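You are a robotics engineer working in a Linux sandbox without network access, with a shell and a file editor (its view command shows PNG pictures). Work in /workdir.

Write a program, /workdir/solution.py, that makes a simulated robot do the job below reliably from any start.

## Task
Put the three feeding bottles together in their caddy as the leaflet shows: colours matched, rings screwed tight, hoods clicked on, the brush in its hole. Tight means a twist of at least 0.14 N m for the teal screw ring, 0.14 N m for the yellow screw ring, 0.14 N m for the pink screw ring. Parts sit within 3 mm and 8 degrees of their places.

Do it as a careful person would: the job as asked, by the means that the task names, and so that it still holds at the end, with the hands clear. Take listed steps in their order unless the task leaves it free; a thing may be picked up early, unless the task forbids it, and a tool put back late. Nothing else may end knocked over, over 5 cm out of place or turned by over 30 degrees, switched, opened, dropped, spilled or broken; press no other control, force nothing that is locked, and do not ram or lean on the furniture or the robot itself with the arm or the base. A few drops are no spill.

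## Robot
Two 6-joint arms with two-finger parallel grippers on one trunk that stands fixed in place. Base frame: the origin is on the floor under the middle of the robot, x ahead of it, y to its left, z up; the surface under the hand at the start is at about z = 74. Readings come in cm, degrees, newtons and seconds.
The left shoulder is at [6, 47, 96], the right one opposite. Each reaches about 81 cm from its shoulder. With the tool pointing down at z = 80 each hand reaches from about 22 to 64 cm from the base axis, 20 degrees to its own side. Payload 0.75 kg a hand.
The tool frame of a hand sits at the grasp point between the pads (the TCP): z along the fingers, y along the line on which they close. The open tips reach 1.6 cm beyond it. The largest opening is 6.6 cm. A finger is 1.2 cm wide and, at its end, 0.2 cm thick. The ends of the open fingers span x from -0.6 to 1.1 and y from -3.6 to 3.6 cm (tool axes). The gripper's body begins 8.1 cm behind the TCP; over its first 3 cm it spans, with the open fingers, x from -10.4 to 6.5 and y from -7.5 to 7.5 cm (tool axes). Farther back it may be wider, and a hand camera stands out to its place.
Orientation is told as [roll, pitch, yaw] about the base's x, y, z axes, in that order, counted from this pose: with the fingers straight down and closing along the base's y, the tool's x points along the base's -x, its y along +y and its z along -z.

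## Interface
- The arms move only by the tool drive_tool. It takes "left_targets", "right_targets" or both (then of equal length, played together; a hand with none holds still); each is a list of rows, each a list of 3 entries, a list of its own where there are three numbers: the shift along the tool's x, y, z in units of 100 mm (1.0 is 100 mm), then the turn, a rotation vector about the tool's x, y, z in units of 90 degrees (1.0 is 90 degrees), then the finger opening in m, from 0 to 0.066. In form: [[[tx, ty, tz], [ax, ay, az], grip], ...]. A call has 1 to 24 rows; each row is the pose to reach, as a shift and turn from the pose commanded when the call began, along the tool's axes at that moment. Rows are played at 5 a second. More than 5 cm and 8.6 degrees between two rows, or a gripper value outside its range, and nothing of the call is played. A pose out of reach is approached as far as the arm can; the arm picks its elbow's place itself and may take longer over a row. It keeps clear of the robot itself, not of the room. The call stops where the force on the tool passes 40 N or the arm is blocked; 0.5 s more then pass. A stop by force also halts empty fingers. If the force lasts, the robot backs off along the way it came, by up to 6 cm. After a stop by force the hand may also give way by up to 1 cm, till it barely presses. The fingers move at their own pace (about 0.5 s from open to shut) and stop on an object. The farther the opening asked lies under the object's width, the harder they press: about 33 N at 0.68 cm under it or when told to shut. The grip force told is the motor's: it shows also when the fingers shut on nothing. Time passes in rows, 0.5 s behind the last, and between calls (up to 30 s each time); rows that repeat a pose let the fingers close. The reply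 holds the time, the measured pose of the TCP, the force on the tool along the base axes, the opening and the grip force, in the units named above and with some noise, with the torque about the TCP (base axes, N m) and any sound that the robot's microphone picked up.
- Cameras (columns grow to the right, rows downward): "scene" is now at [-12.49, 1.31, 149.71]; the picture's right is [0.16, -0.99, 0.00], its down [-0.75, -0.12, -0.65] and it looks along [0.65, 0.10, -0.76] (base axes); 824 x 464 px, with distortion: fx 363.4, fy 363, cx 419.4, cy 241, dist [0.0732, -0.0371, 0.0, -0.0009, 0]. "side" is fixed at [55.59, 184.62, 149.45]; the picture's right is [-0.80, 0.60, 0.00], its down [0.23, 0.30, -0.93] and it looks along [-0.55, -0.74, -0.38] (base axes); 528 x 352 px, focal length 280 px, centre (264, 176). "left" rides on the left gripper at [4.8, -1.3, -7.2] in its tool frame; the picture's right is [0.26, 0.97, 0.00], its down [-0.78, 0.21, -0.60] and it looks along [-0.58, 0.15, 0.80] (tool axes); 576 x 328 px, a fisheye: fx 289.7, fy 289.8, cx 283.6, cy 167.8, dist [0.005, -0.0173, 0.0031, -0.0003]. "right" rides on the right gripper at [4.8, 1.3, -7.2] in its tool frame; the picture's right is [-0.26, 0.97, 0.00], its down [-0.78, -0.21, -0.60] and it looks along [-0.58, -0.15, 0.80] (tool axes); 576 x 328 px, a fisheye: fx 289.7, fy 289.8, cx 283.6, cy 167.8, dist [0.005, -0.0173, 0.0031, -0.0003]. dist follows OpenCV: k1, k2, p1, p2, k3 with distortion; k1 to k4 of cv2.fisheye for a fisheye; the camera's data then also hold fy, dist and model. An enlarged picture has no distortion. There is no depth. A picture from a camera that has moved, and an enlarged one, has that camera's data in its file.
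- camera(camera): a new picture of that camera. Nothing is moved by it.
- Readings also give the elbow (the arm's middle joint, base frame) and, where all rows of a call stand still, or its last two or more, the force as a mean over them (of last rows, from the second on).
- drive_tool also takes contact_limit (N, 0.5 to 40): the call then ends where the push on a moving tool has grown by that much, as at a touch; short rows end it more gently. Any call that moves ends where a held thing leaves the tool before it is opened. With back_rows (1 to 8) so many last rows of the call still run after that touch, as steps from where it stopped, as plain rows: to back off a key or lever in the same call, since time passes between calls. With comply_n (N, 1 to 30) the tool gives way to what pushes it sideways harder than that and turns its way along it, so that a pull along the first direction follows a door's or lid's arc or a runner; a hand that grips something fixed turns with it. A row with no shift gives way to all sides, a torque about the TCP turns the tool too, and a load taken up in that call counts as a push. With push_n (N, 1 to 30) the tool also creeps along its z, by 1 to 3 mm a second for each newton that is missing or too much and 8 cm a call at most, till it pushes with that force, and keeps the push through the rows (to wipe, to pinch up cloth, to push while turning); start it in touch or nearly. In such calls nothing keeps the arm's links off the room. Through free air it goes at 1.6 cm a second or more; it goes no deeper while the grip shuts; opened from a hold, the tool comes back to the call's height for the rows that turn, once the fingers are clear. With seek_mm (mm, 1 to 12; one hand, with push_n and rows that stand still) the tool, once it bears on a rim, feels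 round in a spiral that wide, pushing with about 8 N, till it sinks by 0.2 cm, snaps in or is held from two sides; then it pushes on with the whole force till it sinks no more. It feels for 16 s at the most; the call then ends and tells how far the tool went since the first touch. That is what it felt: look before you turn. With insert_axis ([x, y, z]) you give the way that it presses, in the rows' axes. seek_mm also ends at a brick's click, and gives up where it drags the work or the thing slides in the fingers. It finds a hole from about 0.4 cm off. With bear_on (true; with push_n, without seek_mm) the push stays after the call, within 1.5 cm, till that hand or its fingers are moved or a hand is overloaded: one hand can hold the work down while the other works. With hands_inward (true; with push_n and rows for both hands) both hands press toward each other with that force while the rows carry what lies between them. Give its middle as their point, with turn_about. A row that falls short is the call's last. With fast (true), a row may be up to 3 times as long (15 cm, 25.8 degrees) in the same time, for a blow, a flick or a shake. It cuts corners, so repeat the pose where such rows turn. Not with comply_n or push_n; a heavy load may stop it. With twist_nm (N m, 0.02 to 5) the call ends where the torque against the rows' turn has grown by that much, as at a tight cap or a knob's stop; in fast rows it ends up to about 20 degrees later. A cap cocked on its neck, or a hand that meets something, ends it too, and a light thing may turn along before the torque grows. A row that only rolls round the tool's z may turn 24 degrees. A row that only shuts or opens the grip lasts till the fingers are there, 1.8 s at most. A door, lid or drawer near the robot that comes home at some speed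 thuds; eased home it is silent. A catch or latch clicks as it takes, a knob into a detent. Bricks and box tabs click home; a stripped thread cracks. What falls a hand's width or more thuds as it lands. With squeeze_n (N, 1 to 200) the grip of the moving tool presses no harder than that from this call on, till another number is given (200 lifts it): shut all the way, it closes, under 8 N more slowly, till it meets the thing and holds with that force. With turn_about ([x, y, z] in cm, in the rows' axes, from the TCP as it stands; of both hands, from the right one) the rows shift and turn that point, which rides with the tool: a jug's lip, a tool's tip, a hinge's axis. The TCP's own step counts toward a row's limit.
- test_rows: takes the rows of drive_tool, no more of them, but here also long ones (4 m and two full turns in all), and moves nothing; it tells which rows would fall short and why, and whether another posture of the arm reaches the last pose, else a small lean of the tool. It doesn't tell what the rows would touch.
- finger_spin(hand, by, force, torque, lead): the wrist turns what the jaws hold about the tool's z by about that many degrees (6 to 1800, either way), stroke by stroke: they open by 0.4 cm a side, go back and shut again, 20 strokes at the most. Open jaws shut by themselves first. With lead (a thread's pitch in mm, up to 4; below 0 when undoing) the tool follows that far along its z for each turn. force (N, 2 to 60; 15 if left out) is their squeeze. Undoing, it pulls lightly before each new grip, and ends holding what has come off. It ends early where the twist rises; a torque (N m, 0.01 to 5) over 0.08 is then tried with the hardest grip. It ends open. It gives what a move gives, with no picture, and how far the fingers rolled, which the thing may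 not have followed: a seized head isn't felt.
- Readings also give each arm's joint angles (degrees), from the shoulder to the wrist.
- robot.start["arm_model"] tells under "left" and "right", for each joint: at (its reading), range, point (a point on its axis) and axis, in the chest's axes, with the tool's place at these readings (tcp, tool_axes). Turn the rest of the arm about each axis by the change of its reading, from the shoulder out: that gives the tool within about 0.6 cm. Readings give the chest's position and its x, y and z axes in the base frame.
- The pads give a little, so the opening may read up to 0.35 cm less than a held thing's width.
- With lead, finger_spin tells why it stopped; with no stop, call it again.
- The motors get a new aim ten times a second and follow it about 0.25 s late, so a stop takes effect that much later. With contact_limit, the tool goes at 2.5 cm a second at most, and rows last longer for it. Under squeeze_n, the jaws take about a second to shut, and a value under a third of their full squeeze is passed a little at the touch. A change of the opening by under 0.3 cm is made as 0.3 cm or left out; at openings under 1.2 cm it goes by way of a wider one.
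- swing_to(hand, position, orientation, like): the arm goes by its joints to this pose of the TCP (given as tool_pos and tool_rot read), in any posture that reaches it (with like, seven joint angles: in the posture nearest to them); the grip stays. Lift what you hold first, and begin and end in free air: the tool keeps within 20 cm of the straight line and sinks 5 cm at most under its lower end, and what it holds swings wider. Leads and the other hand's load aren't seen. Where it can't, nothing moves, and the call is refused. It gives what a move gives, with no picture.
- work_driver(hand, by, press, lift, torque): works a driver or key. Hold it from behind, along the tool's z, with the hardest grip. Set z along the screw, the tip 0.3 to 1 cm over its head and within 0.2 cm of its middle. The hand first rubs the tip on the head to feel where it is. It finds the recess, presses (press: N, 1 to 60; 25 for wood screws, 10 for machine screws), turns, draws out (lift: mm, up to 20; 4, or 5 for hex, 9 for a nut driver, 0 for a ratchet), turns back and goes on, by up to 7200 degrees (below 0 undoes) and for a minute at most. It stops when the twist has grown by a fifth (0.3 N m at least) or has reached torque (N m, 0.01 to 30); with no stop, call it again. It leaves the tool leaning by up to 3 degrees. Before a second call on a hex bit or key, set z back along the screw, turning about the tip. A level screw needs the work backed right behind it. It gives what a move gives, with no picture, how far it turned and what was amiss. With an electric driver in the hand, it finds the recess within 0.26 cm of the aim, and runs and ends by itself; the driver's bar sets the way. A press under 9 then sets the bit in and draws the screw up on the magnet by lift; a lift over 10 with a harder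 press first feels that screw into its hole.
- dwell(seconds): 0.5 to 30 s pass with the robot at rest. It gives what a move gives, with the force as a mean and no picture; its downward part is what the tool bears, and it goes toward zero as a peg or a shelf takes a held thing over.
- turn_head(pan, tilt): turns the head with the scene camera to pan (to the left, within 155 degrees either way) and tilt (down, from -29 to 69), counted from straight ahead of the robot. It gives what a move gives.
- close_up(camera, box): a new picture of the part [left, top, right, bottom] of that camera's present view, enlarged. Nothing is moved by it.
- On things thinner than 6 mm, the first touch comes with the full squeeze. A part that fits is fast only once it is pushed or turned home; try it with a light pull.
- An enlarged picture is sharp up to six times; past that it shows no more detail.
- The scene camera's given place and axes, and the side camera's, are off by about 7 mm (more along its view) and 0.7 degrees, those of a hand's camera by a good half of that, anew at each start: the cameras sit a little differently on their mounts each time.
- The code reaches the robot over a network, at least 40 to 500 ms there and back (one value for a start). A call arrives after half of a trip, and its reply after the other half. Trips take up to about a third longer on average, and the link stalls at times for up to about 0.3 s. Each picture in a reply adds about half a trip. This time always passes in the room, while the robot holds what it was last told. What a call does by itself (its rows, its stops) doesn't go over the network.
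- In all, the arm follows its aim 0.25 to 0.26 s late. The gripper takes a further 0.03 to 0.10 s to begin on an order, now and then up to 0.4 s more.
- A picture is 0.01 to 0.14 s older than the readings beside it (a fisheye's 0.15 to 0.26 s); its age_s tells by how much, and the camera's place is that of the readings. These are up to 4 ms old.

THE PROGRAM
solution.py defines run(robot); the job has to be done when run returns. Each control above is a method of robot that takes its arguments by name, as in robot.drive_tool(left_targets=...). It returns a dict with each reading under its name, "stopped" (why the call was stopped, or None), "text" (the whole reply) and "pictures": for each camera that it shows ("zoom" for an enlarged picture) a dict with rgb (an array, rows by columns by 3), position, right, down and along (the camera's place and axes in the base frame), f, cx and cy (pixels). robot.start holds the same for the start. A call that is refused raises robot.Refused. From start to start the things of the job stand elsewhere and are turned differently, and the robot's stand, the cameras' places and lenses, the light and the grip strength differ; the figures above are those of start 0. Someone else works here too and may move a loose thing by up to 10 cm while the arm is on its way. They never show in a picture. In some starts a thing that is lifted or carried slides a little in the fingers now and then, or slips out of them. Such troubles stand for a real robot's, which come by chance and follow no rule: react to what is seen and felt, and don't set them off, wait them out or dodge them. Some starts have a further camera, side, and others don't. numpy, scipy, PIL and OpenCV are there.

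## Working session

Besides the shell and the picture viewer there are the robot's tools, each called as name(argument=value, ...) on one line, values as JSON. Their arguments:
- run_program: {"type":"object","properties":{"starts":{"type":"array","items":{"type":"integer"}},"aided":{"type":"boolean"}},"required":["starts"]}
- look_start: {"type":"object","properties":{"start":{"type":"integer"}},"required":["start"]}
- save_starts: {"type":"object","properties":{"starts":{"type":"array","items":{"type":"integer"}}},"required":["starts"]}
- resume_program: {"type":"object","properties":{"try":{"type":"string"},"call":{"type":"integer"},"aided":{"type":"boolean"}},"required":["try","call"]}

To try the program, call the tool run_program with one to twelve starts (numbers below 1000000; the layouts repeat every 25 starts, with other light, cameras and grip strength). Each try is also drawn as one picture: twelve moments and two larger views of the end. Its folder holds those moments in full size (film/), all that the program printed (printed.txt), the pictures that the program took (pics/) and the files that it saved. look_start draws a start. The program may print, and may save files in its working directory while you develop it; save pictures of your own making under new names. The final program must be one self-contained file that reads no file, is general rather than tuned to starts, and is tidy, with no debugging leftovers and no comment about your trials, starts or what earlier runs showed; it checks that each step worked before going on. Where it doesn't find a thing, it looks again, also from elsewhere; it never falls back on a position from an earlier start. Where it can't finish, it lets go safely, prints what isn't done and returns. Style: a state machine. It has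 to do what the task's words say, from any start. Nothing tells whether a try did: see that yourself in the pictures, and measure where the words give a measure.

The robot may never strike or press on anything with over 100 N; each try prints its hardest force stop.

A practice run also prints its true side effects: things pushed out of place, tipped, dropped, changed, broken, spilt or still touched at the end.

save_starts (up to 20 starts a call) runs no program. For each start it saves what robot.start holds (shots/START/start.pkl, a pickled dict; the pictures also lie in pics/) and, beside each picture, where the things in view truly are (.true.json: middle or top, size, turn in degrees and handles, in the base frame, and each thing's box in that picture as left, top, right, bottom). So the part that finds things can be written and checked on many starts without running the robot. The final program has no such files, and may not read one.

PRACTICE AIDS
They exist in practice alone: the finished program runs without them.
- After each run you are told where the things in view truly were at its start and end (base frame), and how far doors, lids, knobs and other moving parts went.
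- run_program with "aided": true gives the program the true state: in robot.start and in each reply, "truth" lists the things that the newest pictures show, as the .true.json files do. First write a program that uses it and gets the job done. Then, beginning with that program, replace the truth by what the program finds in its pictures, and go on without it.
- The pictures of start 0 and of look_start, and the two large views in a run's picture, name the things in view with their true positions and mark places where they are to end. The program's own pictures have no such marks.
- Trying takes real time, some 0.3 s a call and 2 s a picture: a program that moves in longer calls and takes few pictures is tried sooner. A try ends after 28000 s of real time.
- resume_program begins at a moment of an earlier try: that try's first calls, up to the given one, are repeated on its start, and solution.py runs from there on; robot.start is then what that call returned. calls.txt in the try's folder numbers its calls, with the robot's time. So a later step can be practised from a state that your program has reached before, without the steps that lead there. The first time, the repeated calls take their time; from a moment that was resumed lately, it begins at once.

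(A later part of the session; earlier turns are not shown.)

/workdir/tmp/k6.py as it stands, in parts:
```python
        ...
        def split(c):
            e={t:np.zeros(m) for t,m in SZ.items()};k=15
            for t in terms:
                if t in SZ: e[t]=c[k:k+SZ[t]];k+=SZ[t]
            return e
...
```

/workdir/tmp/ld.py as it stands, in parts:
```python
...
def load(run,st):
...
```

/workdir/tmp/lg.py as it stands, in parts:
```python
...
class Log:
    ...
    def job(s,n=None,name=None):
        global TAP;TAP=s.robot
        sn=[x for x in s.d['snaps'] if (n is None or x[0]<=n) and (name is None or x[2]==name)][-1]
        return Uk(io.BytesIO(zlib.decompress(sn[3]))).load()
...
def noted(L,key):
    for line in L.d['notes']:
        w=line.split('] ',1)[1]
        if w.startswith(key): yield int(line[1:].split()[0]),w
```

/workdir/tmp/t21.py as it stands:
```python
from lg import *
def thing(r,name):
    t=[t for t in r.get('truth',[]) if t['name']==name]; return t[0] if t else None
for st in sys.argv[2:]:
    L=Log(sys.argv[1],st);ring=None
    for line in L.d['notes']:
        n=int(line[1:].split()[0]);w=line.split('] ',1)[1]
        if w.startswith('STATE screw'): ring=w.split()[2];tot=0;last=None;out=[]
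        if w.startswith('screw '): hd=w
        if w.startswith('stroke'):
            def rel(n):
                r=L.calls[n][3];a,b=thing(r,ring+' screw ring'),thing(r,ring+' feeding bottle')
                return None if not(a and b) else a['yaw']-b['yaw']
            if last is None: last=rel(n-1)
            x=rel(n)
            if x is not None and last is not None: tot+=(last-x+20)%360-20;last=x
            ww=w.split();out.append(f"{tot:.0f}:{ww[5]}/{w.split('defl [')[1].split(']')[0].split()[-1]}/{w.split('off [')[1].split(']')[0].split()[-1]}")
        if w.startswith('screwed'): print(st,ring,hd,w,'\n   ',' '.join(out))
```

```bash
cd /workdir/tmp && export OMP_NUM_THREADS=1 OPENBLAS_NUM_THREADS=1 && cat > t34.py <<'E'
from lg import *
for st in sys.argv[2:]:
    L=Log(sys.argv[1],st)
    for n,w in noted(L,'gripped'):
        if 'of 2.96' not in w: continue
        h=L.job(n-1).arm.name
        print(st,n,'dt %.1f'%(L.calls[n][3]['time']-L.calls[n-1][3]['time']),[(L.calls[k][3].get(h+'_finger_gap'),L.calls[k][3].get(h+'_grasp_force')) for k in (n-1,n,n+1,n+2,n+4)],w.split('miss')[1])
E
python3 t34.py 20 29 30 31 32 34 36 37 38 39 40; python3 - <<'E'
import pickle
d=pickle.load(open('/workdir/runs/020_start34/log.pkl','rb'))
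for c in d['log']:
    if c[0] in (486,): print(c[2],c[3]['text'][:900])
E
```

```text
29 463 dt 0.8 [(2.75, 0.6), (2.75, 1.6), (2.75, 1.6), (2.75, 1.6), (2.75, 2.0)]  0.06 [-0.14 -0.24 -0.17]
29 499 dt 3.8 [(6.59, 0.1), (2.74, 1.6), (2.74, 1.4), (2.74, 1.5), (2.74, 1.2)]  0.12 [-0.08 -0.05  0.02]
30 665 dt 0.8 [(2.8, 0.7), (2.8, 0.8), (2.8, 1.8), (2.8, 1.2), (2.8, 1.1)]  0.09 [-0.01  0.02 -0.2 ]
31 456 dt 0.8 [(2.71, 1.9), (2.71, 2.0), (2.71, 1.6), (2.71, 2.3), (2.71, 1.2)]  0.18 [ 0.25 -0.22  0.36]
32 449 dt 3.8 [(6.59, 0.1), (2.75, 1.4), (2.75, 1.2), (2.75, 1.4), (2.75, 1.5)]  0.05 [-0.14  0.06  0.15]
32 592 dt 3.8 [(6.56, 0.0), (2.88, 6.4), (2.85, 0.1), (2.85, 0.0), (2.85, 0.0)]  0.11 [-0.01  0.17 -0.22]
32 627 dt 0.9 [(2.75, 1.8), (2.75, 1.7), (2.75, 1.5), (2.75, 1.4), (2.75, 1.8)]  0.12 [ 0.11  0.15 -0.18]
34 452 dt 3.7 [(6.58, 0.0), (2.98, 0.2), (2.98, 0.1), (2.98, 0.1), (2.98, 0.0)]  0.03 [-0.06  0.08 -0.28]
34 487 dt 3.9 [(6.58, 0.2), (2.98, 0.0), (2.98, 0.0), (2.98, 0.2), (2.98, 0.1)]  0.04 [ 0.12  0.03 -0.06]
34 529 dt 3.9 [(6.58, 0.0), (2.98, 0.0), (2.98, 0.0), (2.98, 0.1), (2.98, 0.1)]  0.13 [0.12 0.1  0.11]
34 569 dt 3.7 [(6.58, 0.1), (2.98, 0.0), (2.98, 0.1), (2.98, 0.1), (2.98, 0.1)]  0.06 [ 0.21 -0.1   0.11]
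34 611 dt 3.9 [(6.58, 0.2), (2.98, 0.1), (2.98, 0.0), (2.98, 0.0), (2.98, 0.0)]  0.09 [-0.21 -0.03 -0.25]
34 653 dt 3.9 [(6.58, 0.1), (2.98, 0.1), (2.98, 0.1), (2.98, 0.1), (2.98, 0.0)]  0.19 [-0.41  0.06 -0.34]
34 694 dt 3.8 [(6.58, 0.0), (2.98, 0.1), (2.98, 0.0), (2.98, 0.1), (2.98, 0.1)]  0.06 [-0.05  0.02  0.13]
34 735 dt 3.8 [(6.58, 0.0), (3.0, 0.0), (3.0, 0.0), (3.0, 0.1), (3.0, 0.2)]  0.10 [-0.17  0.13 -0.28]
34 777 dt 0.9 [(2.77, 0.7), (2.77, 0.5), (2.77, 0.5), (2.77, 1.1), (2.77, 1.3)]  0.08 [-0.07  0.03 -0.12]
34 808 dt 3.1 [(5.67, 0.0), (2.75, 2.0), (2.75, 1.7), (2.75, 2.1), (2.75, 1.2)]  0.12 [ 0.21  0.3  -0.03]
36 415 dt 1.1 [(2.67, 2.2), (2.64, 2.9), (2.64, 2.1), (2.64, 2.5), (2.64, 1.8)]  0.03 [-0.05 -0.02 -0.21]
37 386 dt 0.8 [(2.73, 1.8), (2.73, 1.7), (2.73, 2.3), (2.73, 1.9), (2.73, 2.4)]  0.06 [-0.18 -0.02 -0.07]
37 417 dt 0.9 [(2.83, 0.1), (2.57, 5.9), (2.83, 0.2), (2.83, 0.0), (2.83, 0.0)]  0.09 [-0.17  0.15 -0.24]
37 509 dt 0.8 [(2.21, 13.7), (2.76, 1.2), (2.76, 1.0), (2.76, 0.6), (2.76, 1.2)]  0.09 [-0.06  0.04 -0.16]
38 515 dt 1.4 [(2.77, 1.3), (2.93, 0.1), (2.69, 1.6), (2.69, 2.1), (2.69, 1.5)]  0.20 [-0.06 -0.29 -0.1 ]
38 729 dt 3.9 [(6.58, 0.1), (3.0, 0.1), (3.0, 0.1), (3.0, 0.2), (3.0, 0.0)]  0.11 [ 0.   -0.03  0.02]
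38 757 dt 0.8 [(2.74, 1.5), (2.74, 1.9), (2.74, 1.1), (2.74, 2.4), (2.74, 1.3)]  0.04 [ 0.01 -0.02  0.05]
39 446 dt 1.4 [(2.75, 0.1), (2.7, 0.1), (2.74, 1.4), (2.74, 1.0), (2.74, 1.2)]  0.12 [-0.   -0.01 -0.22]
40 445 dt 3.7 [(6.59, 0.1), (2.99, 0.0), (2.99, 0.0), (2.99, 0.0), (2.99, 0.1)]  0.04 [-0.12 -0.26 -0.17]
40 479 dt 3.9 [(6.59, 0.0), (2.78, 0.5), (2.77, 0.7), (2.77, 0.7), (2.77, 0.7)]  0.25 [0.39 0.27 0.66]
40 512 dt 3.7 [(6.6, 0.2), (2.74, 1.2), (2.74, 1.7), (2.74, 1.3), (2.73, 1.3)]  0.12 [ 0.   -0.04  0.11]
40 541 dt 0.9 [(2.75, 1.4), (2.74, 1.0), (2.74, 1.4), (2.74, 1.0), (2.74, 1.3)]  0.07 [0.05 0.03 0.13]
{'left_targets': 1} time: 965.1
left_tool_pos: [43.2, 11.92, 77.57]
left_tool_rot: [-1.7, -16.6, -35.9]
left_contact_force: [-5.8, 5.0, 1.4]
left_torque: [-0.08, -0.18, -0.02]
left_finger_gap: 6.58
left_grasp_force: 0.2
left_joint angles: [43.5, 36.9, 0.0, 94.1, -0.8, 32.3, 7.9]
left_elbow: [22.51, 31.3, 116.41]
right_tool_pos: [28.37, -46.92, 111.88]
right_tool_rot: [2.4, -1.3, 1.7]
right_contact_force: [2.2, 0.5, 1.0]
right_torque: [-0.02, -0.09, 0.01]
right_finger_gap: 6.58
right_grasp_force: 0.1
right_joint angles: [-2.0, -25.2, 0.0, 103.4, 2.5, 100.8, -3.2]
right_elbow: [-1.4, -46.7, 125.7]
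left joints allow a turn about the tool's z of: [180.0, -160.0]
chest position: [-0.01, 0.0, 95.99]
chest axes: [[1.0, 0.0, 0.0], [0.0, 1.0, 0.0], [0.0, 0.0, 1.0]]
```

```bash
cd /workdir/tmp && python3 - <<'E'
import pickle,collections,glob,re
for st,ns in ((29,(461,462,463)),(37,(416,417,508,509)),(38,(514,515)),(39,(445,446))):
  d=pickle.load(open(f'/workdir/runs/020_start{st}/log.pkl','rb'))
  for i,c in enumerate(d['log']):
    if c[0] in ns: print(st,c[0],c[1],{k:v for k,v in c[2].items() if k in('squeeze_n','left_targets','right_targets')},'%.1f'%(c[3]['time']-d['log'][i-1][3]['time']),c[3]['stopped'],c[3]['text'].split('time:')[0][:300])
C=collections.Counter()
for f in glob.glob('/workdir/runs/020*/log.pkl'):
    d=pickle.load(open(f,'rb'))
    for c in d['log']:
        if c[3].get('stopped'): C[re.sub(r'\d+|left hand|right hand','',c[3]['stopped'])[:200]+str('squeeze_n' in c[2])]+=1
        if c[3].get('heard'): C['H '+re.sub(r'[\d.]+','',str(c[3]['heard']))[:80]]+=1
for k,v in C.most_common(30): print(v,k)
E
```

```text
29 461 drive_tool {'right_targets': 1} 1.0 None 
29 462 drive_tool {'right_targets': 4, 'squeeze_n': 8} 4.3 stopped in row 4 (right hand): the held thing left the tool; the commanded pose is now the measured one 
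29 463 swing_to {} 0.8 None 
37 416 drive_tool {'left_targets': 4, 'squeeze_n': 8} 4.1 stopped in row 4 (left hand): the held thing left the tool; the commanded pose is now the measured one 
37 417 swing_to {} 0.9 None 
37 508 drive_tool {'left_targets': 4, 'squeeze_n': 8} 3.6 stopped in row 4 (left hand): the held thing left the tool; the commanded pose is now the measured one 
37 509 swing_to {} 0.8 None 
38 514 drive_tool {'right_targets': 4, 'squeeze_n': 8} 4.1 stopped in row 4 (right hand): the held thing left the tool; the commanded pose is now the measured one 
38 515 swing_to {} 1.4 None 
39 445 drive_tool {'left_targets': 4, 'squeeze_n': 8} 3.4 stopped in row 4 (left hand): the held thing left the tool; the commanded pose is now the measured one 
39 446 swing_to {} 1.4 None 
27 stopped in row  (): the held thing left the tool; the commanded pose is now the measured oneTrue
19 stopped in row  (): the torque grew by the amount asked; the commanded pose is now the measured oneFalse
13 stopped in row  (): the held thing left the tool; the commanded pose is now the measured oneFalse
9 H snap
3 H thud
2 stopped (): the held thing left the tool; the commanded pose is now the measured oneFalse
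```

```bash
cd /workdir/tmp && export OMP_NUM_THREADS=1 OPENBLAS_NUM_THREADS=1 && S="29 30 31 32 33 34 35 36 37 38 39 40"; (python3 t33.py 20 bottle $S > o1.txt & python3 t33.py 20 vent $S > o2.txt; wait); cut -c1-170 o1.txt; cut -c1-170 o2.txt
```

```text
29:145 l35 w5.4 h0 t0 g5.22 H0.2/1/.82 H0.1/1/.72 [-0.04 -0.01 t2] 0.3 0.1 P0.18/1.4/0.55
29:177 l115 w5.4 hN t90 g5.22 H0.2/1/.64 H0.0/0/.61
29:203 l55 w5.4 h1 t90 g5.21 H0.2/1/.87 H0.0/0/.86 [-0.14 -0.06 t1] 0.1 0.1 P0.26/2.2/0.67
29:234 l45 w5.4 h2 t0 g5.26 H0.2/1/.80 H0.1/1/.78 [-0.06 -0.12 t1] -0.1 0.0 P0.21/1.9/0.60
30:195 l35 w5.4 h0 t0 g5.28 H0.0/1/.76 H0.1/1/.67 [0.05 0.21 t1] -0.1 0.2 P0.23/0.8/0.66
30:226 l120 w5.4 hN t90 g5.28 H0.4/6/.55 H0.0/0/.67
30:251 r65 w5.4 h1 t90 g5.18 H0.1/1/.85 H0.1/0/.91 [-0.05 -0.02 t0] 0.1 0.2 P0.18/0.2/0.83
30:286 r35 w5.4 h2 t0 g5.25 H0.2/0/.72 H0.0/0/.75 [-0.04 -0.10 t0] 0.1 0.2 P0.20/0.4/0.53
31:171 l35 w5.4 h0 t0 g5.24 H0.1/1/.78 H0.1/1/.71 [0.02 0.03 t1] 0.0 0.2 P0.22/1.4/0.56
31:204 l25 w5.4 h1 t0 g5.28 H0.1/1/.75 H0.1/1/.78 [-0.11 0.01 t1] 0.1 0.2 P0.08/0.4/0.54
31:236 l35 w5.4 hN t0 g5.21 H0.1/1/.71 H0.1/1/.78
31:263 r35 w5.4 h2 t0 g5.28 H0.2/1/.74 H0.0/0/.77 [0.02 0.08 t0] 0.0 0.1 P0.16/1.2/0.55
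32:146 l35 w5.4 h0 t0 g5.28 H0.0/0/.75 H0.1/1/.70 [0.10 -0.08 t2] 0.2 0.2 P0.20/1.0/0.50
32:179 l25 w5.4 h1 t0 g5.31 H0.2/1/.76 H0.1/1/.72 [-0.06 0.07 t1] -0.1 0.2 P0.18/0.3/0.57
32:210 l45 w5.4 hN !room for the
32:223 l55 w5.4 hN t90 g5.18 H0.1/0/.83 H0.1/1/.84
32:249 r35 w5.4 h2 t0 g5.25 H0.1/0/.71 H0.0/0/.73 [0.06 -0.23 t0] 0.0 0.2 P0.16/0.4/0.51
33:144 l35 w5.4 h0 t0 g5.3 H0.1/1/.79 H0.1/1/.75 [-0.07 0.04 t1] 0.1 0.2 P0.26/0.7/0.57
33:174 l115r w5.4 hN t90 g5.27 H0.3/2/.78 H0.0/1/.76
33:202 r45 w5.4 h1 t90 g5.24 H0.1/0/.79 H0.0/0/.81 [-0.03 -0.10 t0] -0.1 0.2 P0.26/1.2/0.67
33:234 l35 w5.4 hN t0 g5.24 H0.1/2/.69 H0.1/1/.76
33:261 r35 w5.4 h2 t0 g5.24 H0.1/1/.78 H0.0/0/.77 [0.24 -0.03 t0] -0.0 0.3 P0.25/0.2/0.56
34:201 l35 w5.4 h0 t0 g5.2 H0.1/0/.81 H0.1/0/.73 [-0.02 0.05 t1] 0.2 0.2 P0.21/1.0/0.62
34:237 l25 w5.4 h1 t0 g5.22 H0.3/0/.75 H0.1/1/.75 [0.00 -0.04 t1] -0.1 0.2 P0.23/0.5/0.60
34:267 l45 w5.4 hN t90 g5.2 H0.2/1/.66 H0.1/1/.76
34:294 r25 w5.4 h2 t0 g5.28 H0.1/1/.75 H0.0/0/.79 [0.02 -0.08 t0] 0.1 0.2 P0.20/0.2/0.53
35:193 l35 w5.4 h0 t0 g5.22 H0.2/1/.79 H0.1/0/.73 [-0.10 0.18 t1] 0.2 0.2 P0.26/0.9/0.54
35:229 l45 w5.4 h1 t90 g5.22 H0.1/1/.81 H0.1/1/.75 [-0.03 -0.08 t1] -0.1 0.2 P0.27/1.2/0.66
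35:260 l35 w5.4 hN t0 g5.24 H0.1/0/.75 H0.1/0/.75
35:288 r35 w5.4 h2 t0 g5.22 H0.1/1/.72 H0.1/1/.72 [-0.06 0.01 t0] 0.1 0.2 P0.26/0.7/0.58
36:170 l45 w5.4 h0 t90 g5.22 H0.1/1/.71 H0.1/1/.70 [-0.01 0.01 t1] 0.1 0.1 P0.14/1.0/0.67
36:201 l45 w5.4 h1 t0 g5.22 H0.1/0/.75 H0.1/0/.76 [-0.04 -0.10 t1] -0.1 0.1 P0.26/2.2/0.61
36:232 l35 w5.4 hN t0 g5.28 H0.1/1/.69 H0.1/0/.78
36:260 r35 w5.4 h2 t0 g5.22 H0.1/0/.80 H0.0/0/.78 [0.00 -0.04 t0] -0.2 0.1 P0.19/0.8/0.54
37:168 l35 w5.4 h0 t0 g5.2 H0.2/1/.75 H0.1/0/.70 [-0.01 0.09 t1] -0.0 0.1 P0.12/1.7/0.56
37:199 l25 w5.4 h1 t0 g5.23 H0.2/1/.69 H0.2/2/.72 [-0.04 -0.03 t1] -0.0 0.2 P0.10/0.1/0.56
37:231 r35 w5.4 h2 t0 g5.2 H0.2/1/.81 H1.2/4/.68 H0.0/0/.70 [-0.03 0.04 t0] 0.0 0.1 P0.12/4.9/0.32
38:169 l35 w5.4 h0 t0 g5.28 H0.2/0/.78 H0.5/3/.68 H0.1/0/.68 [-0.13 0.04 t5] 0.7 H0.7/7/.76 [0.18 0.13 t2] 0.1 0.1 P0.11/1.3/0.60
38:212 l35 w5.4 hN t0 g5.26 H0.2/0/.77 H0.1/0/.79
38:236 r35 w5.4 h1 t0 g5.24 H0.1/0/.73 H0.1/0/.79 [0.00 -0.12 t0] 0.1 0.1 P0.13/0.3/0.60
38:268 l35 w5.4 hN t0 g5.22 H0.1/1/.76 H0.1/1/.81
38:295 r35 w5.4 h2 t0 g5.22 H0.1/0/.65 H0.0/0/.79 [-0.10 0.04 t0] 0.1 0.1 P0.16/0.3/0.57
39:199 l35 w5.4 h0 t0 g5.24 H0.1/1/.71 H0.1/1/.73 [0.03 0.08 t2] 0.1 0.2 P0.19/1.1/0.61
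39:232 l120 w5.4 hN t90 g5.22 H0.2/0/.61 H0.0/0/.65
39:256 l55 w5.4 h1 t90 g5.2 H0.1/1/.88 H0.1/1/.83 [-0.03 -0.15 t2] 0.0 0.2 P0.24/1.5/0.66
39:287 l45 w5.4 h2 t0 g5.24 H0.1/0/.78 H0.0/0/.77 [-0.04 -0.02 t1] -0.0 0.1 P0.15/0.7/0.61
40:170 l35 w5.4 h0 t0 g5.22 H0.1/1/.75 H0.0/0/.72 [0.04 0.08 t2] 0.1 0.3 P0.20/1.3/0.59
40:203 l25 w5.4 h1 t0 g5.29 H0.1/0/.76 H0.1/2/.72 [-0.07 0.13 t1] 0.1 0.2 P0.16/0.3/0.58
40:235 r35 w5.4 h2 t0 g5.29 H0.1/0/.75 H0.0/0/.74 [0.03 0.00 t0] -0.1 0.2 P0.20/0.7/0.56
29:272 l65 w2.1 h0 t76 g2.93 H0.2/5/.81 !not where it
29:315 l65 w2.1 h0 t76 g1.98 H3.3/0/.81 !is not in
29:348 l35r w2.1 h0 t76 g1.98 H0.1/0/.89 H0.0/0/.99 [-0.12 -0.07 t1] 0.0 P0.05/2.8/0.93
29:380 l65 w2.1 h1 t76 g1.96 H0.2/1/.75 H0.1/1/.78 [-0.30 0.10 t2] 0.2 P0.11/0.3/0.59
29:409 l35 w2.1 h2 t0 g1.98 H0.3/2/.91 H0.1/1/.86 [-0.14 0.03 t2] 0.3 P0.05/0.1/0.78
30:322 l25 w2.1 h0 t0 g1.96 H0.2/2/.88 H0.0/0/.80 [-0.06 0.08 t0] 0.2 P0.21/0.4/0.78
30:354 l65r w2.1 h1 t85 g1.96 H0.2/1/.77 H1.1/7/.74 H0.3/2/.84 [-0.37 -0.16 t7] -0.1 P0.03/0.3/0.83
30:387 l65 w2.1 h2 t66 g2.87 H0.2/5/.81 !left
30:430 r55r w2.1 h2 t76 g1.96 H0.3/3/.93 H0.3/3/.76 [0.03 -0.14 t3] 0.3 P0.21/0.2/0.87
31:146 l65r w2.1 hN t76 g1.96 H0.2/1/.87 H0.3/2/.78
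31:303 l65 w2.1 h0 t76 g1.96 H0.2/2/.78 H0.0/0/.67 [0.00 0.00 t1] 0.2 P0.18/0.3/0.59
31:337 r45 w2.1 h1 t76 g1.98 H0.2/1/.77 H0.2/1/.77 [-0.38 0.16 t2] 0.1 P0.10/0.4/0.81
31:373 l90 w0.8 hN t76 g0.66 H0.1/1/.74 H0.0/1/.90
31:398 l45 w2.1 h2 t76 g1.96 H0.2/2/.72 H0.5/4/.81 [-0.13 0.29 t2] 0.1 P0.23/0.7/0.61
32:291 l65 w2.1 h0 t76 g1.98 H0.0/1/.65 !not where it
32:332 l55 w2.1 h0 t76 g1.95 H0.1/1/.77 H0.1/0/.69 [-0.44 0.06 t0] 0.2 P0.18/0.3/0.70
32:366 l35 w2.1 h1 t76 g1.98 H0.2/1/.88 H0.2/1/.82 [-0.16 -0.12 t1] 0.2 P0.06/0.2/0.81
32:398 l45 w2.1 h2 t76 g1.98 H0.6/4/.64 H0.5/4/.87 [-0.36 -0.05 t2] 0.2 P0.04/0.1/0.77
33:303 l45 w2.1 h0 t65 g1.5 H0.1/0/.00 !is not in
33:379 l25 w2.1 h0 t0 g1.97 H0.2/2/.82 H0.3/2/.82 [-0.00 0.22 t0] 0.2 P0.15/0.4/0.86
33:410 l55 w2.1 h1 t76 g1.97 H0.2/1/.75 H0.1/0/.67 [-0.19 0.06 t1] 0.2 P0.21/0.0/0.63
34:336 l35 w2.1 h0 t0 g2.0 H0.4/3/.95 H0.1/1/.89 [-0.18 -0.09 t2] 0.2 P0.06/0.3/0.80
34:365 l35 w2.1 h1 t76 g1.95 H0.1/1/.93 H0.1/0/.84 [-0.20 -0.25 t1] 0.2 P0.15/0.2/0.77
34:396 l55 w2.1 h2 t76 g2.0 H0.4/3/.76 H0.2/1/.66 [0.01 0.22 t1] 0.2 P0.15/0.1/0.62
35:146 r65 w2.1 hN !room for the
35:167 r65r w2.1 hN t76 g1.98 H0.2/0/.86 H0.0/0/.89
35:328 l25 w2.1 h0 t0 g1.98 H0.3/3/.87 H0.0/0/.86 [-0.14 0.04 t0] 0.2 P0.19/0.1/0.75
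35:360 r65r w2.1 h2 t85 g1.96 H0.2/2/.89 H0.7/6/.81 H0.1/1/.73 [-0.36 -0.21 t1] 0.0 P0.05/0.2/0.79
35:397 r45 w2.1 h1 t76 g2.0 H1.1/8/.78 H0.1/1/.86 [-0.09 0.05 t2] 0.2 P0.14/0.4/0.67
36:144 l70r w0.8 hN t76 g0.67 H0.1/0/.75 H0.0/0/.86
36:300 l25 w2.1 h0 t0 g1.97 H0.2/2/.89 H0.4/3/.82 [-0.07 0.31 t1] 0.1 P0.11/0.5/0.81
36:333 l45 w2.1 h1 t76 g2.03 H0.7/6/.68 H0.4/4/.84 [-0.22 -0.04 t1] 0.1 P0.18/0.6/0.71
36:363 l55 w2.1 h2 t76 g3.8 H0.1/0/.76 H0.2/1/.88 [-0.21 -0.06 t1] 0.1 P0.11/0.4/0.67
37:143 l35r w2.1 hN t66 g1.95 H0.2/1/.98 H0.0/0/.96
37:272 l25 w2.1 h0 t0 g2.0 H0.1/1/.85 H0.0/0/.75 [0.00 0.00 t0] 0.1 P0.05/0.5/0.80
37:302 l55 w2.1 h2 t76 g1.95 H0.1/0/.70 H0.3/1/.76 [-0.30 0.10 t1] 0.1 P0.12/0.3/0.55
37:334 l55 w2.1 h1 t76 g1.95 H0.1/1/.81 H0.2/1/.66 [-0.41 0.05 t1] 0.5 P0.14/0.1/0.60
38:335 l45 w2.1 h0 t0 g1.96 H0.7/1/.62 H0.2/1/.69 [-0.28 0.05 t2] 0.0 P0.03/0.4/0.76
38:366 l65 w2.1 h1 t85 g3.81 H0.2/1/.79 H0.2/1/.77 [-0.22 -0.00 t2] 0.2 P0.16/0.4/0.59
38:398 l85 w0.8 hN t76 g0.67 H0.1/1/.90 H0.0/0/.93
38:424 l35r w2.1 hN t76 g1.95 H0.2/1/.95 H0.0/0/.99
38:451 r45 w2.1 h2 t76 g1.97 H0.3/3/.71 H0.5/3/.71 H0.0/0/.72 [-0.28 -0.02 t0] 0.0 P0.13/0.2/0.72
39:331 l25 w2.1 h0 t0 g1.97 H0.1/1/.80 H0.0/0/.76 [0.03 -0.10 t1] 0.1 P0.19/0.1/0.84
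39:364 l65 w2.1 h1 t76 g1.96 H0.0/0/.78 H0.2/1/.85 [-0.20 0.22 t2] 0.2 P0.13/0.2/0.66
39:393 l65 w2.1 h2 t76 g1.96 H0.1/1/.81 H0.3/1/.78 [-0.32 0.02 t2] 0.1 P0.13/0.3/0.63
40:273 l45 w2.1 h0 t76 g1.99 H0.2/2/.76 H0.5/4/.79 [-0.22 -0.05 t2] 0.2 P0.09/0.2/0.77
40:301 l35 w2.1 h1 t0 g3.8 !left
40:333 l45 w2.1 h1 t76 g1.99 H0.5/4/.85 H0.2/1/.77 [-0.31 -0.08 t2] 0.2 P0.10/0.2/0.75
40:364 l45 w2.1 h2 t0 g1.96 H0.4/2/.80 !room for the
40:390 l45 w2.1 h2 t76 g3.81 H0.1/0/.84 H0.1/1/.82 [-0.22 -0.04 t1] 0.1 P0.19/0.2/0.72
```

```bash
cd /workdir/tmp && export OMP_NUM_THREADS=1 OPENBLAS_NUM_THREADS=1 && for k in ring hood brush; do python3 t33.py 20 $k 32 34 37 38 40 | cut -c1-400; done; python3 t21.py 20 32 37 38 2>&1 | tail -3; grep -h "^.*stroke\|screw\|pressed\|push " ../runs/020_start37/notes.txt | sed 's/stopped in row//; s/; the commanded.*one//' | cut -c1-150 | sed -n '1,14p;34,60p'
```

```text
32:650 r25 w5.16 hN t0 g4.99 H0.1/1/.88 H0.0/0/.87
32:675 l25 w5.16 h0 t0 g4.99 H0.1/0/.82 H0.0/0/.86 [-0.09 -0.05 t0] 0.1 0.1 P0.14/0.4/0.87
32:783 r35 w5.16 h1 t0 g5.02 H0.1/1/.90 H0.0/0/.90 [0.00 0.00 t0] 0.1 0.1 P0.06/0.3/0.85
32:917 r25 w5.16 h2 t0 g5.06 H0.0/1/.80 H0.0/0/.78 [-0.10 -0.17 t0] 0.5 H0.0/0/.79 [-0.15 -0.26 t0] 0.5 H0.0/0/.80 [0.12 -0.19 t0] 0.8 H0.0/0/.80 [-0.32 -0.16 t0] 0.8 H0.0/0/.80 [-0.09 0.05 t0] 0.4 H0.0/0/.79 [-0.01 -0.22 t0] 0.8 H0.0/0/.80 [0.26 -0.15 t0] 0.8 H0.0/1/.82 [-0.36 -0.02 t0] 0.8 H0.0/0/.79 !does not go
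32:1002 r25 w5.16 h2 t0 g5.06 H0.1/1/.81 H0.0/0/.80 [-0.01 -0.22 t0] 0.4 0.1 P0.16/0.4/0.87
34:146 r35 w4.4 hN t0 g0.0 !the teal ring
34:175 r55 w4.4 hN t18 g5.05 H0.2/0/.77 H0.0/0/.74
37:572 r55 w5.16 h0 t0 g4.99 H0.1/0/.84 H0.0/0/.84 [-0.16 -0.16 t0] 0.1 -0.0 P0.11/0.2/0.86
37:713 r35 w5.16 h1 t0 g5.07 H0.0/1/.78 H0.0/0/.90 [-0.08 0.06 t0] 0.0 0.0 P0.07/0.1/0.84
37:860 r25 w5.16 h2 t0 g5.07 H0.3/0/.84 H0.0/0/.83 [-0.10 -0.17 t0] 0.1 0.0 P0.17/0.3/0.87
38:783 r45 w5.16 h0 t0 g5.05 H0.2/1/.72 H0.0/0/.72 [-0.12 -0.08 t1] 0.7 H0.0/0/.71 [-0.20 0.04 t1] 0.7 H0.0/0/.68 [-0.10 0.02 t0] 0.1 0.1 P0.07/0.1/0.84
38:990 r25 w5.16 h1 t0 g5.0 H0.1/1/.87 H0.0/0/.85 [0.00 0.00 t0] 0.0 -0.0 P0.04/0.4/0.86
38:1123 r25 w5.16 h2 t0 g5.07 H0.3/3/.42 H0.2/3/.82 [-0.02 -0.10 t0] 0.1 0.0 P0.01/0.3/0.82
40:144 r40 w4.4 hN t0 g4.97 H0.5/2/.83 H0.1/2/.82
32:1119 r55 w5.1 h0 t0 g4.99 H0.1/2/.61 H0.0/0/.75 [-0.08 -0.05 t1] 0.5 H0.0/1/.72 [-0.28 -0.30 t0] 0.1 P0.04/1.5/0.51
32:1165 r35 w5.1 h1 t0 g4.93 H0.1/1/.74 H0.0/1/.63 [0.02 -0.14 t1] 0.7 H0.0/0/.67 [-0.06 -0.08 t0] 0.5 H0.0/0/.66 [-0.06 -0.08 t0] 0.1 P0.07/1.5/0.52
32:1213 r25 w5.1 h2 t0 g4.99 H0.1/0/.76 H0.0/1/.63 [0.05 0.09 t1] 0.5 H0.0/1/.62 [0.02 -0.36 t1] 0.5 H0.0/2/.62 [0.19 0.12 t1] 0.1 P0.08/1.5/0.50
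37:996 r55 w5.1 h0 t0 g4.99 H0.2/2/.69 H0.1/0/.79 [-0.14 0.03 t0] 0.0 P0.07/1.1/0.56
37:1034 r35 w5.1 h1 t0 g4.94 H0.1/1/.78 H0.0/0/.74 [-0.14 -0.02 t1] 0.0 P0.05/2.2/0.46
37:1070 r25 w5.1 h2 t0 g4.99 H0.1/1/.74 H0.1/1/.67 [0.17 -0.10 t0] 0.4 H0.0/1/.66 [0.04 -0.14 t0] 0.0 P0.12/2.0/0.48
38:144 r25 w5.1 hN t0 g5.01 H0.1/1/.67 H0.1/1/.76
38:1221 r45 w5.1 h0 t19 g4.96 H0.2/1/.76 H0.0/1/.72 [-0.18 0.08 t1] 0.1 P0.02/1.8/0.52
38:1259 r25 w5.1 h1 t12 g5.03 H0.1/1/.78 H0.0/0/.69 [-0.13 -0.05 t1] 0.0 P0.12/1.2/0.51
38:1296 r25 w5.1 h2 t0 g5.01 H0.2/1/.73 H0.0/1/.68 [0.12 0.08 t1] 0.3 P0.08/1.5/0.52
32:1272 r35 w1.2 h2 t0 g1.06 H0.1/0/.85 H0.0/1/.69 [0.28 -0.02 t0] 0.3 0.1 P0.27/2.8/0.76
37:1117 r35 w1.2 h2 t0 g1.07 H0.4/5/.70 H0.1/2/.70 H0.0/0/.71 [-0.67 -0.02 t5] -0.1 0.1 P0.15/0.4/0.80
38:1338 r35 w1.2 h2 t0 g1.04 H0.2/0/.79 H0.0/0/.69 [-0.15 0.11 t1] -0.1 0.0 P0.06/0.8/0.69
    ww=w.split();out.append(f"{tot:.0f}:{ww[5]}/{w.split('defl [')[1].split(']')[0].split()[-1]}/{w.split('off [')[1].split(']')[0].split()[-1]}")
                                                 ~~~~~~~~~~~~~~~~~^^^
IndexError: list index out of range
[604 1137s] STATE screw teal ring
[604 1137s] screw left 20 0 17
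[618 1168s] stroke 11 turned 0 T 0.12 from 0.08 steps 16 None F [-7.0, 3.2, 10.6] off [ 0.03  0.14 -0.29] 
[624 1182s] stroke 11 turned 120.0 T 0.09 from 0.05 steps 16 None F [-6.9, 4.2, 12.8] off [ 0.04  0.04 -0.  ] 
[631 1197s] stroke 11 turned 240.0 T 0.08 from -0.06 steps 16 None F [-6.2, 3.3, 12.5] off [-0.04 -0.01 -0.04] 
[638 1212s] stroke 11 turned 360.0 T 0.06 from -0.08 steps 16 None F [-6.2, 3.8, 12.9] off [-0.02  0.06 -0.11] 
[647 1229s] stroke 21 turned 480.0 T 0.07 from 0.03 steps 16 None F [-7.7, 5.5, 21.0] off [-0.08  0.1  -0.28] 
[654 1244s] stroke 21 turned 600.0 T 0.28 from 0.05 steps 16 None F [-7.1, 3.4, 19.9] off [-0.1   0.17 -0.47] 
[661 1262s] stroke 21 turned 720.0 T 0.2 from 0.04 steps 16 None F [-7.8, 4.5, 21.2] off [ 0.    0.21 -0.16] 
[668 1279s] stroke 21 turned 840.0 T 0.22 from 0.01 steps 16 None F [-3.5, 0.7, 21.8] off [ 0.03  0.24 -0.41] 
[677 1293s] stroke 26 turned 960.0 T 0.02 from 0.05 steps 1  3 (left hand): the torque grew by the amount asked F [7.0, -7.2, 0.5] off [-0.29  0.2  -0
[683 1306s] stroke 26 turned 975.0 T 0.25 from 0.08 steps 16 None F [-4.6, 1.8, 18.1] off [-0.06  0.57 -1.58] 
[692 1326s] stroke 26 turned 1095.0 T 0.22 from 0.01 steps 16 None F [-6.1, 3.4, 22.0] off [ 0.07  0.38 -0.67] 
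[699 1340s] stroke 26 turned 1215.0 T 0.01 from 0.06 steps 7  8 (left hand): the torque grew by the amount asked F [3.5, -1.9, -1.0] off [-0.34  0.51 
[894 1674s] screw right 30 0 17
[905 1694s] stroke 11 turned 0 T 0.07 from -0.05 steps 16 None F [-6.3, -8.1, 17.3] off [0.28 0.13 0.4 ] 
[914 1711s] stroke 11 turned 120.0 T 0.12 from 0.05 steps 16 None F [-8.5, -9.1, 18.1] off [0.37 0.05 0.49] 
[922 1727s] stroke 11 turned 240.0 T 0.03 from 0.02 steps 16 None F [-5.4, -6.3, 15.1] off [ 0.21  0.17 -0.08] 
[931 1744s] stroke 11 turned 360.0 T 0.13 from 0.03 steps 16 None F [-4.5, -7.5, 8.2] off [ 0.12  0.14 -0.81] 
[940 1760s] stroke 21 turned 480.0 T 0.12 from 0.1 steps 16 None F [-9.5, -11.2, 25.0] off [ 0.27 -0.13  0.24] 
[949 1777s] stroke 21 turned 600.0 T 0.24 from -0.06 steps 16 None F [-6.0, -8.4, 19.9] off [ 0.05  0.   -0.77] 
[958 1793s] stroke 21 turned 720.0 T 0.25 from 0.21 steps 16 None F [-6.6, -9.2, 20.9] off [ 0.24  0.01 -0.37] 
[967 1813s] stroke 21 turned 840.0 T 0.23 from 0.04 steps 16 None F [-8.7, -10.3, 21.2] off [-0.03  0.14 -0.59] 
[977 1828s] stroke 26 turned 960.0 T 0.06 from 0.13 steps 3  4 (right hand): the torque grew by the amount asked F [2.0, 1.0, -0.8] off [-0.19 -0.02  
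[983 1837s] stroke 26 turned 982.5 T 0.1 from -0.03 steps 3  4 (right hand): the torque grew by the amount asked F [6.6, 5.2, -0.5] off [-0.35 -0.24  
[989 1846s] screwed 2 True
[1025 1920s] push 6 [ 0.02  0.03 -0.03] [3.7, 2.5, 11.3] 
[1026 1921s] push 10 [-0.12 -0.12  0.03] [9.7, 9.0, 8.0] 
[1027 1922s] push 14 [-0.   -0.04 -0.08] [-4.1, -4.5, 21.1] 
[1028 1923s] push 18 [-0.19 -0.17 -0.04] [9.2, 8.1, 14.3] 
[1029 1924s] push 22 [-0.19 -0.15 -0.16] [-5.5, -4.9, 27.5] snap
[1061 1979s] push 6 [-0.03 -0.   -0.04] [-1.6, -2.7, 9.2] 
[1062 1980s] push 10 [-0.05 -0.02 -0.05] [4.2, 4.0, 15.6] 
[1063 1981s] push 14 [-0.06 -0.04 -0.07] [-2.5, -2.7, 15.1] 
[1064 1982s] push 18 [-0.3  -0.26 -0.04] [8.8, 9.8, 14.3] 
[1065 1983s] push 22 [-0.28 -0.3  -0.15] [-6.2, -6.0, 22.9] snap
[1101 2041s] push 6 [-0.    0.01 -0.04] [6.2, 4.4, 12.8] 
[1102 2042s] push 10 [-0.01 -0.   -0.04] [-2.9, -3.0, 11.0] 
[1103 2043s] push 14 [-0.18 -0.09 -0.01] [8.5, 7.3, 10.2] 
[1104 2044s] push 18 [-0.15 -0.12 -0.05] [-0.8, 0.3, 21.6] 
[1105 2045s] push 22 [-0.2  -0.13 -0.18] [-3.6, -0.9, 24.4] snap
```

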